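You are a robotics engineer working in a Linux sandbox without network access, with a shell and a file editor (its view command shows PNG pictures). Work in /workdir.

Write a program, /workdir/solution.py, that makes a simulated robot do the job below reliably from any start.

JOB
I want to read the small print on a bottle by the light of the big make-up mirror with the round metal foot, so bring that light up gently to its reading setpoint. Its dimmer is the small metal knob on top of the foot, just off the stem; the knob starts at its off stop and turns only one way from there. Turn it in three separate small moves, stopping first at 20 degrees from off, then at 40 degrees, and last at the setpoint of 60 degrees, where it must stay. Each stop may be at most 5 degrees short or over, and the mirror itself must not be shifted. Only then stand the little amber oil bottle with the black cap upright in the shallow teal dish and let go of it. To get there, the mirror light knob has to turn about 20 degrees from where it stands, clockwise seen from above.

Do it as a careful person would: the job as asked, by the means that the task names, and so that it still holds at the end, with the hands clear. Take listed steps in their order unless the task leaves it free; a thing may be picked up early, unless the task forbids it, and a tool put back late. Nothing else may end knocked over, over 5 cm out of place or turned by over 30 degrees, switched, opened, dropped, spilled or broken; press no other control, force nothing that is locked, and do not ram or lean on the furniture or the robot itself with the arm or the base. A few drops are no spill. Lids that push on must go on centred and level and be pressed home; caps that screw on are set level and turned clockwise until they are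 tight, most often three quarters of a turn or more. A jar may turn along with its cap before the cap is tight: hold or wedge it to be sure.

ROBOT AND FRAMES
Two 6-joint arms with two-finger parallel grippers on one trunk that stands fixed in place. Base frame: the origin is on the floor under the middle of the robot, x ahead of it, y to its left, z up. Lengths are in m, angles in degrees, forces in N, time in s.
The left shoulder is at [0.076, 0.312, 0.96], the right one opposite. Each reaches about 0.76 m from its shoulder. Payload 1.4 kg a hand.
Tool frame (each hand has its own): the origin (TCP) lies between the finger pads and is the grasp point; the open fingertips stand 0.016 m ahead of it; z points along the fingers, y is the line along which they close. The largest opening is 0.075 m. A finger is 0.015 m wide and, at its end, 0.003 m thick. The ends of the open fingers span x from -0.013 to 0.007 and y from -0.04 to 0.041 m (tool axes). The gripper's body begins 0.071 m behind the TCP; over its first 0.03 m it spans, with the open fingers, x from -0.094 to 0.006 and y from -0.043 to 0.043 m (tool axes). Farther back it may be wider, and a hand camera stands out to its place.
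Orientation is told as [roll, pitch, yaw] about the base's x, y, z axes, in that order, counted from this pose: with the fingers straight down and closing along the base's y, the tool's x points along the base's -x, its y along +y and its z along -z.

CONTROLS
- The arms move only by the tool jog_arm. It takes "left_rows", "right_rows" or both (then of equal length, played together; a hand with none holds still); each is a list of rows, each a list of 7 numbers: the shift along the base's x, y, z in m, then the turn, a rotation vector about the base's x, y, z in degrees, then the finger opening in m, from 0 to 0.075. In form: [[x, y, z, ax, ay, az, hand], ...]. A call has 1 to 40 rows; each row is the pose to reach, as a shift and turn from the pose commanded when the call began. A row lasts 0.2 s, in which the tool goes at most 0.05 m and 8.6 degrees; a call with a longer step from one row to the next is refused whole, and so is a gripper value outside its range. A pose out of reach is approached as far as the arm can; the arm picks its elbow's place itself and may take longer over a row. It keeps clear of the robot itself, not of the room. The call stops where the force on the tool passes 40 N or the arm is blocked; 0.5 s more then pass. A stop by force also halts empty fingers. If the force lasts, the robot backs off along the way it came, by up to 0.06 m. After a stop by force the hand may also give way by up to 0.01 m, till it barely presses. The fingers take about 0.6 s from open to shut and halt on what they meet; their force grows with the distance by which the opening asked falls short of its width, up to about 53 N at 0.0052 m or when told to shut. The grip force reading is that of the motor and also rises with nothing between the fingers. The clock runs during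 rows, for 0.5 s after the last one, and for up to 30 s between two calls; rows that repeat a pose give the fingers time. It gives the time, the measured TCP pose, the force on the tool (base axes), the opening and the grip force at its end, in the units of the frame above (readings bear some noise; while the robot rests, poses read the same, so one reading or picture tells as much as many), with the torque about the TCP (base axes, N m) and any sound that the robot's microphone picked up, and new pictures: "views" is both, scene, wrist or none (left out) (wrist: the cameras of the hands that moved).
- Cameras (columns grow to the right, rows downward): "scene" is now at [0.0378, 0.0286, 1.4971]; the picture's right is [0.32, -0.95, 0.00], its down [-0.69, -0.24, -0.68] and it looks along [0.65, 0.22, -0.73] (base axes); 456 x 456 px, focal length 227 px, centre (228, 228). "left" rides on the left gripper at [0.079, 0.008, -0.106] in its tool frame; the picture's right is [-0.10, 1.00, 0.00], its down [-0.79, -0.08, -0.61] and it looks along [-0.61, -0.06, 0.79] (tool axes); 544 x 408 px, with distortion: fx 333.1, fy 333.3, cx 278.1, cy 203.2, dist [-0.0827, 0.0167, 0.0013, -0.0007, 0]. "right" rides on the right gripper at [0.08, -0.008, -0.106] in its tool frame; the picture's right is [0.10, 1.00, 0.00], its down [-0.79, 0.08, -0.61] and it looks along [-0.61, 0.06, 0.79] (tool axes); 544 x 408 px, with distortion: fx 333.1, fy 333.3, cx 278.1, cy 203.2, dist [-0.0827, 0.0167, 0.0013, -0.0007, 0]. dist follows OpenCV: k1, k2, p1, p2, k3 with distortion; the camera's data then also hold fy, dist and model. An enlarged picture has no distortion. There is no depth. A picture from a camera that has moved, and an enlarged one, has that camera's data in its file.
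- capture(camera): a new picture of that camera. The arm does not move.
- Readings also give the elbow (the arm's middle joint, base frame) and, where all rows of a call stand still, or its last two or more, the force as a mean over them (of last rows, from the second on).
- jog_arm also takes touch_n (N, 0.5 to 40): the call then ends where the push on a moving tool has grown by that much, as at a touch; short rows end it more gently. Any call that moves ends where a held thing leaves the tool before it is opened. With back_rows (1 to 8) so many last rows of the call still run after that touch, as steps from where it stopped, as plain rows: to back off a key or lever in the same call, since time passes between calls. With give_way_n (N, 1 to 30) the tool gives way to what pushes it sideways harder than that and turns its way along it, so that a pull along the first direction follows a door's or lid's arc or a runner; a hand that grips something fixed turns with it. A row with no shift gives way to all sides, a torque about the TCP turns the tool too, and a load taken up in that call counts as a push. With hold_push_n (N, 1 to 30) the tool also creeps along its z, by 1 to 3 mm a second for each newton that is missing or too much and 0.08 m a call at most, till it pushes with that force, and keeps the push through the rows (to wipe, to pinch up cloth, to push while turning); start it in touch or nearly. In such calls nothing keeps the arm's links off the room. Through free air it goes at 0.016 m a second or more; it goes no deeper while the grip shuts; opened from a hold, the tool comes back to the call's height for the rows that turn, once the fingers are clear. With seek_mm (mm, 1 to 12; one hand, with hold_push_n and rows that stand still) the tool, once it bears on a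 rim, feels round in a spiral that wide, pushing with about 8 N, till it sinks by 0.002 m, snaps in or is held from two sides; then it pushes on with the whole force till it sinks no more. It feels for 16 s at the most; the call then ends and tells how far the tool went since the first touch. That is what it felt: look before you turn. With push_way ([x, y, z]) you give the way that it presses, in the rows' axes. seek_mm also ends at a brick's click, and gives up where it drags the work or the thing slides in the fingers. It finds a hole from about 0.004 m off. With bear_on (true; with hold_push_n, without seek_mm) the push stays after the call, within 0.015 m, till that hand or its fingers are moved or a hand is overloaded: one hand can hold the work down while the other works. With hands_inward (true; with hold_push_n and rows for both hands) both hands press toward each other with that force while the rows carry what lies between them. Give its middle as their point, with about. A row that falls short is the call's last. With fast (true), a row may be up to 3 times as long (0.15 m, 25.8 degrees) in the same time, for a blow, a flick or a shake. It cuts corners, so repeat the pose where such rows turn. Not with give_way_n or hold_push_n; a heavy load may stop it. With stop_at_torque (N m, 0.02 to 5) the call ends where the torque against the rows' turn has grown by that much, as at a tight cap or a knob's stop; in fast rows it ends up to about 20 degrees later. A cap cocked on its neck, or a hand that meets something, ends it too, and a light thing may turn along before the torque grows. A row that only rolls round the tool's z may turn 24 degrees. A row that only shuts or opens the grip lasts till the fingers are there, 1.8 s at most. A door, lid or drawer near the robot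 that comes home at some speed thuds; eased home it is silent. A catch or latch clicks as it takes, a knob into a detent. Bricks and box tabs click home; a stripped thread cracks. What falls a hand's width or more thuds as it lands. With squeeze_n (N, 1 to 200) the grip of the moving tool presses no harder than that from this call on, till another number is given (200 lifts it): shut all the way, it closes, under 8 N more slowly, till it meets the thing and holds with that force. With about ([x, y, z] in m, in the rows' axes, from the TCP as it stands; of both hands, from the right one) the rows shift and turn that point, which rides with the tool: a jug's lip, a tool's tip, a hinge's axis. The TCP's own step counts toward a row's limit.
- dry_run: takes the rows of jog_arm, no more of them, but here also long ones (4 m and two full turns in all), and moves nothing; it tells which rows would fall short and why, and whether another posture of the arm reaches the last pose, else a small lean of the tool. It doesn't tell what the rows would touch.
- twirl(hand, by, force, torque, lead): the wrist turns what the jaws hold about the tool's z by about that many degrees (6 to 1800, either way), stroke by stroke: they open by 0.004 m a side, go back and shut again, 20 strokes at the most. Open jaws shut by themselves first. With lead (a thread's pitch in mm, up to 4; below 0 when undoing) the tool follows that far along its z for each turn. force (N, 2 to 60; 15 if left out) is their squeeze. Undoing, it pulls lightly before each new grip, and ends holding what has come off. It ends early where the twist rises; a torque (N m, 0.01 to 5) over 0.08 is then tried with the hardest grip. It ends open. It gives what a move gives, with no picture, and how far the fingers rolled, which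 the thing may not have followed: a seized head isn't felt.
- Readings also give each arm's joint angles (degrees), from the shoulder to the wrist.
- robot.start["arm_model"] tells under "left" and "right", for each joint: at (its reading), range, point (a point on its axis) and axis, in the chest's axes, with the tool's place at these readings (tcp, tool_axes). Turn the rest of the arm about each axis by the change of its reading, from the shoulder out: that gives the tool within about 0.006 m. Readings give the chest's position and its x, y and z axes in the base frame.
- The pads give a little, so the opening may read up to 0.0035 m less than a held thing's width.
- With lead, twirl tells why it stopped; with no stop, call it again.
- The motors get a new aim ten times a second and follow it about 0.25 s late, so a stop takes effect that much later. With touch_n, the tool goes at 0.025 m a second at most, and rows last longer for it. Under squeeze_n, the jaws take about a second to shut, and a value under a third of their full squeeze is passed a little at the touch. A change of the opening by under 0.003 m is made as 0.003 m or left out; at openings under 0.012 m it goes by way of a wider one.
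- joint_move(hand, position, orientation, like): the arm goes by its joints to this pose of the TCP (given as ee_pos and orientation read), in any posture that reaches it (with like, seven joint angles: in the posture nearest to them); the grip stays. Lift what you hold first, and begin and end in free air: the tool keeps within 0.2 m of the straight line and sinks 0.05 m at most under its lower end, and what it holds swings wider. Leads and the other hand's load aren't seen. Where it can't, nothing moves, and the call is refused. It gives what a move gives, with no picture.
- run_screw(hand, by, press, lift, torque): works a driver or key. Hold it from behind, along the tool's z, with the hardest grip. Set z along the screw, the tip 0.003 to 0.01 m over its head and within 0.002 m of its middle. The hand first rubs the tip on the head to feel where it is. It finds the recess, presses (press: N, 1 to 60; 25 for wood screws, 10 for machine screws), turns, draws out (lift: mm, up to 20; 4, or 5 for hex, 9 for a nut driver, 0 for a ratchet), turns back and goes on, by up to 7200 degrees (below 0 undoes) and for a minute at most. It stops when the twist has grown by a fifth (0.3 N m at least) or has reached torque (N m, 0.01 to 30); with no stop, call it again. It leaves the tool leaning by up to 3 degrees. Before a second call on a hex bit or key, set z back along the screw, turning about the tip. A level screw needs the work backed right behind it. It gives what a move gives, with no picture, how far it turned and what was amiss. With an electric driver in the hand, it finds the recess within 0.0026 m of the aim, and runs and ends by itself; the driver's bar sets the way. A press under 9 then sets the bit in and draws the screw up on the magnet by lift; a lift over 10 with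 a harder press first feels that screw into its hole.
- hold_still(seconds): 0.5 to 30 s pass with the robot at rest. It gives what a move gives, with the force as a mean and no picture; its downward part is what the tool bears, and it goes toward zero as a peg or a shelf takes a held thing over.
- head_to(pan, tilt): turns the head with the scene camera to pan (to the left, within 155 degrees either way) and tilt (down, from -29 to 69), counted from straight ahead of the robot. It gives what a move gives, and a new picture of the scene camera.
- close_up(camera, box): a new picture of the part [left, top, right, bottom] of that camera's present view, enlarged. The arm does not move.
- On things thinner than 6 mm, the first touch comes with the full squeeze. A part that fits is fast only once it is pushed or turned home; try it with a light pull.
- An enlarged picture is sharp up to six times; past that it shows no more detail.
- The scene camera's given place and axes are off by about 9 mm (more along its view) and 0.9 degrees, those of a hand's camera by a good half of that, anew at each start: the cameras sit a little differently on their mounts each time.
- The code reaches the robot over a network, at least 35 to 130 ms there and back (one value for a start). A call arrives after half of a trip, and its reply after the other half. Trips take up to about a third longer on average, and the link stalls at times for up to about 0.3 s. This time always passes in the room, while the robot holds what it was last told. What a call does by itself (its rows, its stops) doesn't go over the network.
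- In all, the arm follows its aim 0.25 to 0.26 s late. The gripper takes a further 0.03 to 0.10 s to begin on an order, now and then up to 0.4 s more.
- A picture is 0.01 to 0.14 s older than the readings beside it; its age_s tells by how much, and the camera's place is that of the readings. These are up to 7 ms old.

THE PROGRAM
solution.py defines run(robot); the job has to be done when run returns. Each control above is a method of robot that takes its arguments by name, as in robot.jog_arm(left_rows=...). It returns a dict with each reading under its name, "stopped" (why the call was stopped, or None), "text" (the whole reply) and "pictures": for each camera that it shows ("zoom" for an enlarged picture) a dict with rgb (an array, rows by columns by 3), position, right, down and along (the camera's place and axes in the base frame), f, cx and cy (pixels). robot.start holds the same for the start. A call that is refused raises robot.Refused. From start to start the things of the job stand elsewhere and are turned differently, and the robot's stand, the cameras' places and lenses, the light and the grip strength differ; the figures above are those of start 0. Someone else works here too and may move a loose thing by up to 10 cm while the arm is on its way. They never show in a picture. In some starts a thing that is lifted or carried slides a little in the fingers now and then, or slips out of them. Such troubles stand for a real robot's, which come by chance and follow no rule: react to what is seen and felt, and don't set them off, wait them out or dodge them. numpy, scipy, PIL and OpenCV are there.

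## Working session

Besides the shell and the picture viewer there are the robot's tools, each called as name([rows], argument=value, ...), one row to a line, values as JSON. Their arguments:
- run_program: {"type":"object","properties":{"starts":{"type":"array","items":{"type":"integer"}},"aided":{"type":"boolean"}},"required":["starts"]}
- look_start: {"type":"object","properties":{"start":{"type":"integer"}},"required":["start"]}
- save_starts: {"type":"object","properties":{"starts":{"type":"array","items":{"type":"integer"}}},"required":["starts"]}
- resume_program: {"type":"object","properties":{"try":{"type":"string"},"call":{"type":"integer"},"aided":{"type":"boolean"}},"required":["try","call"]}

Start 0 reads:
clock: 0.0
left_ee_pos: [0.2346, 0.4602, 1.0352]
left_orientation: [0.0, 0.4, 0.4]
left_wrist_force: [0.0, -0.4, 0.0]
left_ft_torque: [0.02, 0.01, 0.03]
left_gripper_width: 0.0751
left_gripper_force: 0.0
left_joint angles: [-36.1, 1.2, 0.0, 90.9, 88.3, 90.3, -35.7]
left_elbow: [0.0809, 0.3151, 1.224]
right_ee_pos: [0.3058, -0.3023, 0.884]
right_orientation: [-0.3, -0.1, 0.0]
right_wrist_force: [-0.9, -0.3, 0.4]
right_ft_torque: [-0.02, -0.01, 0.02]
right_gripper_width: 0.0751
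right_gripper_force: 0.0
right_joint angles: [-0.3, 7.9, 0.0, 118.4, 53.5, 90.3, -0.3]
right_elbow: [0.116, -0.3, 1.2209]
chest position: [0.0, 0.0, 0.96]
chest axes: [[1.0, 0.0, 0.0], [0.0, 1.0, 0.0], [0.0, 0.0, 1.0]]
head pan, tilt: [18.8, 46.9]
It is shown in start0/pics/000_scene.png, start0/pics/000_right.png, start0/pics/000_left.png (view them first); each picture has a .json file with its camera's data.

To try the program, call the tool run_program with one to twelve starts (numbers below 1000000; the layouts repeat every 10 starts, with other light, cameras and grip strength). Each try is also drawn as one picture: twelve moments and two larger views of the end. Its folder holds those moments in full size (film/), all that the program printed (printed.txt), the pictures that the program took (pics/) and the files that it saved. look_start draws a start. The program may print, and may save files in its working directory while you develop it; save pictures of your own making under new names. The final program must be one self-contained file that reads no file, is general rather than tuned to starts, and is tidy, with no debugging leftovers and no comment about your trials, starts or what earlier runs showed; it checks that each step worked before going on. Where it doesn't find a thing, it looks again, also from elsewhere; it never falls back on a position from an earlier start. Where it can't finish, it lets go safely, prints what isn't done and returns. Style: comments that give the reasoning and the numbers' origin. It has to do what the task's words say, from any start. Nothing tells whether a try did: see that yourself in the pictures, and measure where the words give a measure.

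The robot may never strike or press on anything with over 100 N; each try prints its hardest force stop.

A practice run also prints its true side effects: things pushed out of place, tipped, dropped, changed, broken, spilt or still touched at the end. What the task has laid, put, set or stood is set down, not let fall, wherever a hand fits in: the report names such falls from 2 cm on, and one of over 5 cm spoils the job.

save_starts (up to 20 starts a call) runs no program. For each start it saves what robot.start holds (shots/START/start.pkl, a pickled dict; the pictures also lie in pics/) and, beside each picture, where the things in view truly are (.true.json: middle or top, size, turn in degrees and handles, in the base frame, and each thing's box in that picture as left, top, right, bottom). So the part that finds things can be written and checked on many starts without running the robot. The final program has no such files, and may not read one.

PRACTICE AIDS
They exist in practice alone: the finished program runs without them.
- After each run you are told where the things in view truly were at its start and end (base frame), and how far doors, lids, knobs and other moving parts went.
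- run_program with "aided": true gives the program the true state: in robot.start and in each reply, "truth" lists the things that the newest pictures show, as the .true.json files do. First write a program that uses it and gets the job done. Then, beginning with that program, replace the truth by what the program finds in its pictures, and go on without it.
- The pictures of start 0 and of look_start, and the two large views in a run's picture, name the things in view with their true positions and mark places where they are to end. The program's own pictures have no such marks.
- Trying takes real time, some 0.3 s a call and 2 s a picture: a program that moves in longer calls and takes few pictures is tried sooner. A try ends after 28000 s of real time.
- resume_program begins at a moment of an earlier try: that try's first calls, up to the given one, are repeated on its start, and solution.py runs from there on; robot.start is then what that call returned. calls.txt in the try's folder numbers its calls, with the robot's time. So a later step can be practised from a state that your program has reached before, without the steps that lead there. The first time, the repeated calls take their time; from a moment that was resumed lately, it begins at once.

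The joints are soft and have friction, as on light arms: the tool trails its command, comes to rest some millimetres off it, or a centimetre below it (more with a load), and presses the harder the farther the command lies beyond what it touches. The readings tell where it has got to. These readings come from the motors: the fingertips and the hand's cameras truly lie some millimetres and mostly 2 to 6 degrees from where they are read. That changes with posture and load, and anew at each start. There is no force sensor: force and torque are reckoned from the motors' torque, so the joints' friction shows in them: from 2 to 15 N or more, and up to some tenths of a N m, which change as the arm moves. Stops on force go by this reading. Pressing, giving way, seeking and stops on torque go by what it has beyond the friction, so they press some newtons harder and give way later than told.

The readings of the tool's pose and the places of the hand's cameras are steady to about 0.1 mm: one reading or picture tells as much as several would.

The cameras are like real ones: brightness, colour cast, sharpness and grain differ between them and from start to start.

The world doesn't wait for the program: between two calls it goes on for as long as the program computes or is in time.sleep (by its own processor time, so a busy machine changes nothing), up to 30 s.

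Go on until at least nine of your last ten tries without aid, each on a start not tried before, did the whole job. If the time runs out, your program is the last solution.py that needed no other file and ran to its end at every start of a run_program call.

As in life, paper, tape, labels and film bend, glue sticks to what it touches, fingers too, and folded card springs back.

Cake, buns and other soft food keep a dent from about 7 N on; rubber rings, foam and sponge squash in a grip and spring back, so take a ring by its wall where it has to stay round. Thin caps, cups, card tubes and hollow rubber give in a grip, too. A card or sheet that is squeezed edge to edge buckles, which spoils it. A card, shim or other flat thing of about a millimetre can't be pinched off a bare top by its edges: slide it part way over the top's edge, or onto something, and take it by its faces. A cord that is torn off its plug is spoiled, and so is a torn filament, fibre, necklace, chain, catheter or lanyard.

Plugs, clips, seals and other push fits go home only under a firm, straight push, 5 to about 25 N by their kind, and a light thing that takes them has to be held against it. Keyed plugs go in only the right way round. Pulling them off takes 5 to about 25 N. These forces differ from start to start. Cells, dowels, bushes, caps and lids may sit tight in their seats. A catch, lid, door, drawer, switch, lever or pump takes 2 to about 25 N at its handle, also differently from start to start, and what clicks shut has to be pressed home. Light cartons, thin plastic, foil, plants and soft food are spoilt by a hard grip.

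```bash
cd /workdir; ls -laR . | head -50; cat start0/pics/*.json; nproc; free -g; python3 -c "import cv2, scipy, numpy; print(cv2.__version__, scipy.__version__, numpy.__version__)"; pip list 2>/dev/null
```

```text
.:
total 16
drwxr-xr-x  4 agent agent 4096 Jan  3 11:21 .
drwxr-xr-x 22 root  root  4096 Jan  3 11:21 ..
drwxr-xr-x  2 agent agent 4096 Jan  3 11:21 pics
drwxr-xr-x  3 agent agent 4096 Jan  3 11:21 start0

./pics:
total 8
drwxr-xr-x 2 agent agent 4096 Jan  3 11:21 .
drwxr-xr-x 4 agent agent 4096 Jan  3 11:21 ..

./start0:
total 12
drwxr-xr-x 3 agent agent 4096 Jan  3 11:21 .
drwxr-xr-x 4 agent agent 4096 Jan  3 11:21 ..
drwxr-xr-x 2 agent agent 4096 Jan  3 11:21 pics

./start0/pics:
total 984
drwxr-xr-x 2 agent agent   4096 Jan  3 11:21 .
drwxr-xr-x 3 agent agent   4096 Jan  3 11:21 ..
-rw-r--r-- 1 agent agent    277 Jan  1  1970 000_left.json
-rw-r--r-- 1 agent agent 345595 Jan  1  1970 000_left.png
-rw-r--r-- 1 agent agent    276 Jan  1  1970 000_right.json
-rw-r--r-- 1 agent agent 270708 Jan  1  1970 000_right.png
-rw-r--r-- 1 agent agent    198 Jan  1  1970 000_scene.json
-rw-r--r-- 1 agent agent 360805 Jan  1  1970 000_scene.png
{"position": [0.1544, 0.4668, 1.1432], "right": [0.089, 0.9961, 0.0002], "down": [0.7927, -0.0709, 0.6055], "along": [0.6031, -0.0536, -0.7959], "f": 333.1, "cx": 278.1, "cy": 203.2, "fy": 333.3, "dist": [-0.0827, 0.0167, 0.0013, -0.0007, 0], "model": "radial", "age_s": 0.086}{"position": [0.2273, -0.3084, 0.9898], "right": [-0.0986, 0.9951, -0.0039], "down": [0.7862, 0.0803, 0.6127], "along": [0.61, 0.0573, -0.7903], "f": 333.1, "cx": 278.1, "cy": 203.2, "fy": 333.3, "dist": [-0.0827, 0.0167, 0.0013, -0.0007, 0], "model": "radial", "age_s": 0.09}{"position": [0.0378, 0.0286, 1.4971], "right": [0.3227, -0.9465, 0.0], "down": [-0.6911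, -0.2356, -0.6833], "along": [0.6467, 0.2205, -0.7302], "f": 227.2, "cx": 228.0, "cy": 228.0, "age_s": 0.069}2
               total        used        free      shared  buff/cache   available
Mem:               3           0           3           0           0           3
Swap:              0           0           0
4.12.0 1.16.1 2.3.5
```

View /workdir/start0/pics/000_scene.png

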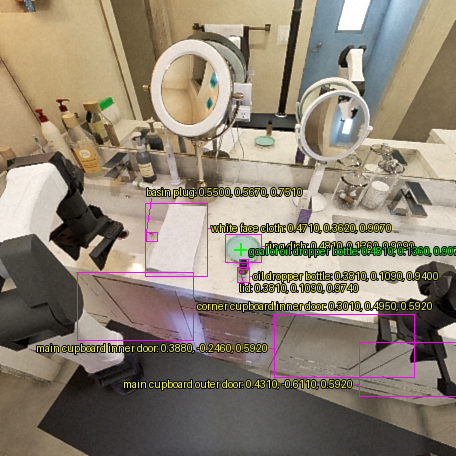

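View /workdir/start0/pics/000_right.png

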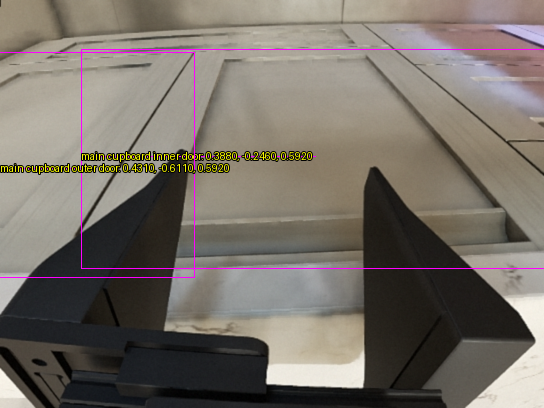

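View /workdir/start0/pics/000_left.png

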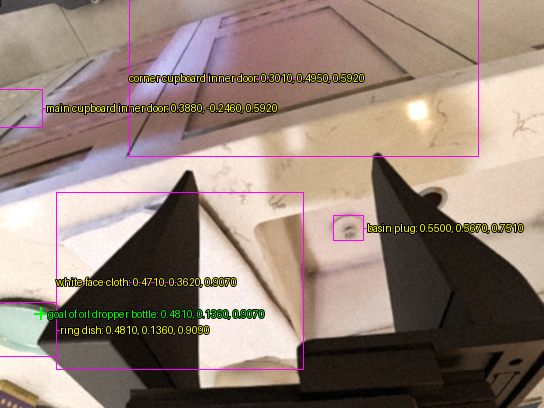

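save_starts(starts=[0,1,2,3,4,5,6,7,8,9,10,11,12,13,14,15,16,17,18,19])

```text
shots/0: start.pkl, pics/000_scene.true.json, pics/000_right.true.json, pics/000_left.true.json
shots/1: start.pkl, pics/000_scene.true.json, pics/000_right.true.json, pics/000_left.true.json
shots/2: start.pkl, pics/000_scene.true.json, pics/000_right.true.json, pics/000_left.true.json
shots/3: start.pkl, pics/000_scene.true.json, pics/000_right.true.json, pics/000_left.true.json
shots/4: start.pkl, pics/000_scene.true.json, pics/000_right.true.json, pics/000_left.true.json
shots/5: start.pkl, pics/000_scene.true.json, pics/000_right.true.json, pics/000_left.true.json
shots/6: start.pkl, pics/000_scene.true.json, pics/000_right.true.json, pics/000_left.true.json
shots/7: start.pkl, pics/000_scene.true.json, pics/000_right.true.json, pics/000_left.true.json
shots/8: start.pkl, pics/000_scene.true.json, pics/000_right.true.json, pics/000_left.true.json
shots/9: start.pkl, pics/000_scene.true.json, pics/000_right.true.json, pics/000_left.true.json
shots/10: start.pkl, pics/000_scene.true.json, pics/000_right.true.json, pics/000_left.true.json
shots/11: start.pkl, pics/000_scene.true.json, pics/000_right.true.json, pics/000_left.true.json
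shots/12: start.pkl, pics/000_scene.true.json, pics/000_right.true.json, pics/000_left.true.json
shots/13: start.pkl, pics/000_scene.true.json, pics/000_right.true.json, pics/000_left.true.json
shots/14: start.pkl, pics/000_scene.true.json, pics/000_right.true.json, pics/000_left.true.json
shots/15: start.pkl, pics/000_scene.true.json, pics/000_right.true.json, pics/000_left.true.json
shots/16: start.pkl, pics/000_scene.true.json, pics/000_right.true.json, pics/000_left.true.json
shots/17: start.pkl, pics/000_scene.true.json, pics/000_right.true.json, pics/000_left.true.json
shots/18: start.pkl, pics/000_scene.true.json, pics/000_right.true.json, pics/000_left.true.json
shots/19: start.pkl, pics/000_scene.true.json, pics/000_right.true.json, pics/000_left.true.json
```

```bash
cd /workdir; ls shots/0 shots/0/pics; cat shots/0/pics/000_scene.true.json; echo; python3 -c "
import pickle, numpy as np
d=pickle.load(open('shots/0/start.pkl','rb'))
for k,v in d.items():
    if k=='pictures':
        for c,p in v.items(): print(c,{a:(b if a!='rgb' else b.shape) for a,b in p.items()})
    else: print(k,':',v)
"
```

```text
shots/0:
pics
start.pkl

shots/0/pics:
000_left.json
000_left.png
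000_left.true.json
000_right.json
000_right.png
000_right.true.json
000_scene.json
000_scene.png
000_scene.true.json
{"time_s": 0.0, "things": [{"name": "oil dropper bottle", "centre": [0.381, 0.109, 0.94], "size": [0.032, 0.032, 0.08], "yaw": -83.0, "tilt": 0, "foot_top_z": [0.9, 0.98], "box": [237, 267, 249, 282]}, {"name": "ring dish", "centre": [0.481, 0.136, 0.909], "size": [0.116, 0.113, 0.018], "yaw": -64.0, "tilt": 0, "foot_top_z": [0.9, 0.918], "box": [225, 234, 261, 262]}, {"name": "white face cloth", "centre": [0.471, 0.362, 0.907], "corners": [[0.637, 0.327, 0.908], [0.601, 0.467, 0.915], [0.308, 0.392, 0.916], [0.339, 0.254, 0.905]], "top_z": 0.927, "own_corners": [[0.339, 0.254, 0.905], [0.343, 0.258, 0.91], [0.637, 0.327, 0.908], [0.633, 0.33, 0.903]], "lies_open": 0.5, "box": [145, 203, 207, 276]}, {"name": "main cupboard inner door", "centre": [0.388, -0.246, 0.592], "handles": [[0.382, -0.248, 0.841]], "moves": "turns", "axis": [0.0, 0.0, -1.0], "pivot": [0.358, -0.069, 0.0], "now": 0.0, "shut_open": [0.0, 100.0], "box": [274, 314, 414, 377]}, {"name": "lid", "centre": [0.381, 0.109, 0.974], "size": [0.024, 0.024, 0.018], "yaw": -83.0, "tilt": 0, "foot_top_z": [0.965, 0.983], "box": [239, 259, 248, 269]}, {"name": "basin plug", "centre": [0.55, 0.567, 0.751], "size": [0.05, 0.049, 0.028], "yaw": -83.0, "tilt": 0, "foot_top_z": [0.737, 0.765], "box": [146, 232, 157, 241]}, {"name": "main cupboard outer door", "centre": [0.431, -0.611, 0.592], "handles": [[0.425, -0.611, 0.841]], "moves": "turns", "axis": [0.0, 0.0, 1.0], "pivot": [0.443, -0.791, 0.0], "now": 0.0, "shut_open": [0.0, 92.0], "box": [359, 342, 456, 396]}, {"name": "corner cupboard inner door", "centre": [0.301, 0.495, 0.592], "handles": [[0.294, 0.495, 0.841]], "moves": "turns", "axis": [0.0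, 0.0, 1.0], "pivot": [0.312, 0.316, 0.0], "now": 0.0, "shut_open": [0.0, 100.0], "box": [77, 272, 193, 340]}]}
stopped : None
text : clock: 0.0
left_ee_pos: [0.2346, 0.4602, 1.0352]
left_orientation: [0.0, 0.4, 0.4]
left_wrist_force: [0.0, -0.4, 0.0]
left_ft_torque: [0.02, 0.01, 0.03]
left_gripper_width: 0.0751
left_gripper_force: 0.0
left_joint angles: [-36.1, 1.2, 0.0, 90.9, 88.3, 90.3, -35.7]
left_elbow: [0.0809, 0.3151, 1.224]
right_ee_pos: [0.3058, -0.3023, 0.884]
right_orientation: [-0.3, -0.1, 0.0]
right_wrist_force: [-0.9, -0.3, 0.4]
right_ft_torque: [-0.02, -0.01, 0.02]
right_gripper_width: 0.0751
right_gripper_force: 0.0
right_joint angles: [-0.3, 7.9, 0.0, 118.4, 53.5, 90.3, -0.3]
right_elbow: [0.116, -0.3, 1.2209]
chest position: [0.0, 0.0, 0.96]
chest axes: [[1.0, 0.0, 0.0], [0.0, 1.0, 0.0], [0.0, 0.0, 1.0]]
head pan, tilt: [18.8, 46.9]
clock : 0.0
left_ee_pos : [0.2346, 0.4602, 1.0352]
left_orientation : [0.0, 0.4, 0.4]
left_wrist_force : [0.0, -0.4, 0.0]
left_ft_torque : [0.02, 0.01, 0.03]
left_gripper_width : 0.0751
left_gripper_force : 0.0
left_joint angles : [-36.1, 1.2, 0.0, 90.9, 88.3, 90.3, -35.7]
left_elbow : [0.0809, 0.3151, 1.224]
right_ee_pos : [0.3058, -0.3023, 0.884]
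right_orientation : [-0.3, -0.1, 0.0]
right_wrist_force : [-0.9, -0.3, 0.4]
right_ft_torque : [-0.02, -0.01, 0.02]
right_gripper_width : 0.0751
right_gripper_force : 0.0
right_joint angles : [-0.3, 7.9, 0.0, 118.4, 53.5, 90.3, -0.3]
right_elbow : [0.116, -0.3, 1.2209]
chest position : [0.0, 0.0, 0.96]
chest axes : [[1.0, 0.0, 0.0], [0.0, 1.0, 0.0], [0.0, 0.0, 1.0]]
head pan, tilt : [18.8, 46.9]
scene {'position': array([0.0378, 0.0286, 1.4971]), 'right': array([ 0.3227, -0.9465,  0.    ]), 'down': array([-0.6911, -0.2356, -0.6833]), 'along': array([ 0.6467,  0.2205, -0.7302]), 'f': 227.2, 'cx': 228.0, 'cy': 228.0, 'age_s': 0.069, 'rgb': (456, 456, 3)}
right {'position': array([ 0.2273, -0.3084,  0.9898]), 'right': array([-0.0986,  0.9951, -0.0039]), 'down': array([0.7862, 0.0803, 0.6127]), 'along': array([ 0.61  ,  0.0573, -0.7903]), 'f': 333.1, 'cx': 278.1, 'cy': 203.2, 'fy': 333.3, 'dist': array([-0.0827,  0.0167,  0.0013, -0.0007,  0.    ]), 'model': 'radial', 'age_s': 0.09, 'rgb': (408, 544, 3)}
left {'position': array([0.1544, 0.4668, 1.1432]), 'right': array([8.900e-02, 9.961e-01, 2.000e-04]), 'down': array([ 0.7927, -0.0709,  0.6055]), 'along': array([ 0.6031, -0.0536, -0.7959]), 'f': 333.1, 'cx': 278.1, 'cy': 203.2, 'fy': 333.3, 'dist': array([-0.0827,  0.0167,  0.0013, -0.0007,  0.    ]), 'model': 'radial', 'age_s': 0.086, 'rgb': (408, 544, 3)}
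arm_model : {'left': {'at': [-36.15, 1.18, 0.0, 90.9, 88.25, 90.27, -35.71], 'range': [[-148.0, 173.0], [-88.0, 118.0], [0.0, 0.0], [2.0, 175.0], [-88.0, 88.0], [2.0, 178.0], [-118.0, 118.0]], 'point': [[0.06, 0.3, -0.0409], [0.0762, 0.3118, 0.0], [0.0762, 0.3118, 0.0], [0.0805, 0.315, 0.2639], [0.28, 0.4607, 0.315], [0.3115, 0.4838, 0.2408], [0.2794, 0.4605, 0.2057]], 'axis': [[0.0, 0.0, -1.0], [-0.5899, 0.8075, 0.0], [0.0, 0.0, 0.0], [-0.5899, 0.8075, 0.0], [-0.5899, 0.8075, 0.0], [0.8075, 0.5899, -0.0057], [0.0073, -0.0005, 1.0]], 'slides': [False, False, False, False, False, False, False], 'tcp': [0.2344, 0.4602, 0.0751], 'tool_axes': [[-0.9999, -0.0077, 0.0073], [-0.0077, 1.0, 0.0005], [-0.0073, 0.0005, -1.0]]}, 'right': {'at': [-0.27, 7.95, 0.0, 118.42, 53.54, 90.27, -0.27], 'range': [[-148.0, 173.0], [-88.0, 118.0], [0.0, 0.0], [2.0, 175.0], [-88.0, 88.0], [2.0, 178.0], [-118.0, 118.0]], 'point': [[0.06, -0.3, -0.0409], [0.08, -0.3001, 0.0], [0.08, -0.3001, 0.0], [0.1165, -0.3002, 0.2615], [0.3494, -0.3013, 0.1645], [0.389, -0.3016, 0.0906], [0.3496, -0.3015, 0.0552]], 'axis': [[0.0, 0.0, 1.0], [0.0047, 1.0, 0.0], [0.0, 0.0, 0.0], [0.0047, 1.0, 0.0], [0.0047, 1.0, 0.0], [-1.0, 0.0047, -0.0018], [0.0017, -0.0048, -1.0]], 'slides': [False, False, False, False, False, False, False], 'tcp': [0.3058, -0.3022, -0.0759], 'tool_axes': [[-1.0, 0.0, -0.0017], [0.0, 1.0, -0.0048], [0.0017, -0.0048, -1.0]]}}
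```

```bash
cd /workdir; mkdir -p w; python3 -c "
import pickle, numpy as np, cv2
ims=[]
for s in range(20):
    d=pickle.load(open(f'shots/{s}/start.pkl','rb'))
    im=d['pictures']['scene']['rgb'][:,:,::-1].copy()
    print(s, im.shape, d['pictures']['scene']['f'], d['pictures']['scene']['position'], d.get('head pan, tilt'), d['left_ee_pos'], d['right_ee_pos'], d['chest position'])
    im=cv2.resize(im,(456,456))
    cv2.putText(im,str(s),(5,25),0,1,(0,0,255),2)
    ims.append(im)
cv2.imwrite('w/a.png',np.vstack([np.hstack(ims[0:4]),np.hstack(ims[4:8]),np.hstack(ims[8:12])]))
"
```

```text
0 (456, 456, 3) 227.2 [0.0378 0.0286 1.4971] [18.8, 46.9] [0.2346, 0.4602, 1.0352] [0.3058, -0.3023, 0.884] [0.0, 0.0, 0.96]
1 (456, 456, 3) 170.2 [0.0351 0.0117 1.4881] [8.2, 52.9] [0.2367, 0.4625, 1.0347] [0.306, -0.2987, 0.8844] [-0.0001, 0.0002, 0.9599]
2 (456, 456, 3) 235.4 [0.0404 0.0269 1.5003] [17.3, 44.8] [0.2995, 0.2465, 0.8844] [0.3966, -0.2991, 0.8839] [-0.0, 0.0, 0.9602]
3 (456, 456, 3) 203.8 [0.0342 0.0356 1.4959] [24.0, 47.6] [0.2371, 0.4628, 1.0342] [0.4992, -0.301, 0.8894] [0.0001, -0.0003, 0.96]
4 (456, 456, 3) 172.1 [0.0406 0.0191 1.4973] [12.5, 46.7] [0.2361, 0.463, 1.0346] [0.4989, -0.298, 0.8864] [0.0, -0.0001, 0.9601]
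5 (456, 456, 3) 174.8 [0.0455 0.0074 1.5025] [4.7, 43.4] [0.2351, 0.4595, 1.035] [0.3064, -0.2981, 0.8841] [-0.0, -0.0001, 0.9599]
6 (456, 456, 3) 216.9 [0.0412 0.0397 1.5103] [24.5, 38.7] [0.2367, 0.463, 1.0348] [0.3038, -0.2986, 0.8838] [-0.0001, -0.0, 0.9599]
7 (456, 456, 3) 183.2 [0.0261 0.042  1.4899] [30.2, 51.6] [0.237, 0.4635, 1.0344] [0.4951, -0.3003, 0.8737] [-0.0, 0.0002, 0.96]
8 (456, 456, 3) 218.8 [0.0399 0.0092 1.4939] [6.1, 48.9] [0.3071, 0.3001, 0.8847] [0.398, -0.2974, 0.8756] [-0.0002, 0.0, 0.9598]
9 (456, 456, 3) 192.9 [0.0253 0.028  1.482 ] [21.5, 57.3] [0.2363, 0.4624, 1.0345] [0.4985, -0.2973, 0.8849] [0.0, -0.0002, 0.9599]
10 (456, 456, 3) 179.3 [0.0371 0.011  1.4905] [7.5, 51.2] [0.2345, 0.4605, 1.0346] [0.3059, -0.3021, 0.884] [-0.0002, 0.0, 0.96]
11 (456, 456, 3) 195.4 [0.039  0.0449 1.511 ] [27.8, 38.3] [0.2361, 0.4634, 1.0348] [0.3057, -0.2989, 0.8845] [-0.0, -0.0001, 0.96]
12 (456, 456, 3) 174.0 [0.0408 0.0312 1.5031] [19.8, 43.0] [0.299, 0.2445, 0.8848] [0.397, -0.2991, 0.8844] [-0.0002, -0.0001, 0.96]
13 (456, 456, 3) 213.3 [0.0265 0.0414 1.4902] [29.7, 51.5] [0.2368, 0.463, 1.0347] [0.4994, -0.3018, 0.8794] [-0.0001, 0.0002, 0.9599]
14 (456, 456, 3) 185.7 [0.033  0.0016 1.4847] [1.2, 55.3] [0.2377, 0.4615, 1.0341] [0.4977, -0.2983, 0.8736] [0.0, 0.0, 0.9601]
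15 (456, 456, 3) 198.6 [0.0305 0.0286 1.4878] [20.5, 53.2] [0.2349, 0.4598, 1.0349] [0.3064, -0.298, 0.8842] [0.0, 0.0, 0.9599]
16 (456, 456, 3) 198.1 [0.0477 0.0195 1.51  ] [11.7, 38.9] [0.2366, 0.4632, 1.0348] [0.3038, -0.2986, 0.8838] [0.0001, -0.0001, 0.9601]
17 (456, 456, 3) 214.4 [0.0391 0.0109 1.4931] [7.3, 49.5] [0.2372, 0.4623, 1.0345] [0.4951, -0.3036, 0.8834] [0.0, -0.0001, 0.96]
18 (456, 456, 3) 227.8 [0.0428 0.0119 1.4987] [7.6, 45.8] [0.3071, 0.3004, 0.8848] [0.3978, -0.2976, 0.8758] [0.0001, -0.0001, 0.96]
19 (456, 456, 3) 188.6 [0.0426 0.0204 1.5009] [13.0, 44.4] [0.2376, 0.4613, 1.034] [0.4979, -0.2986, 0.8833] [0.0001, -0.0, 0.9601]
```

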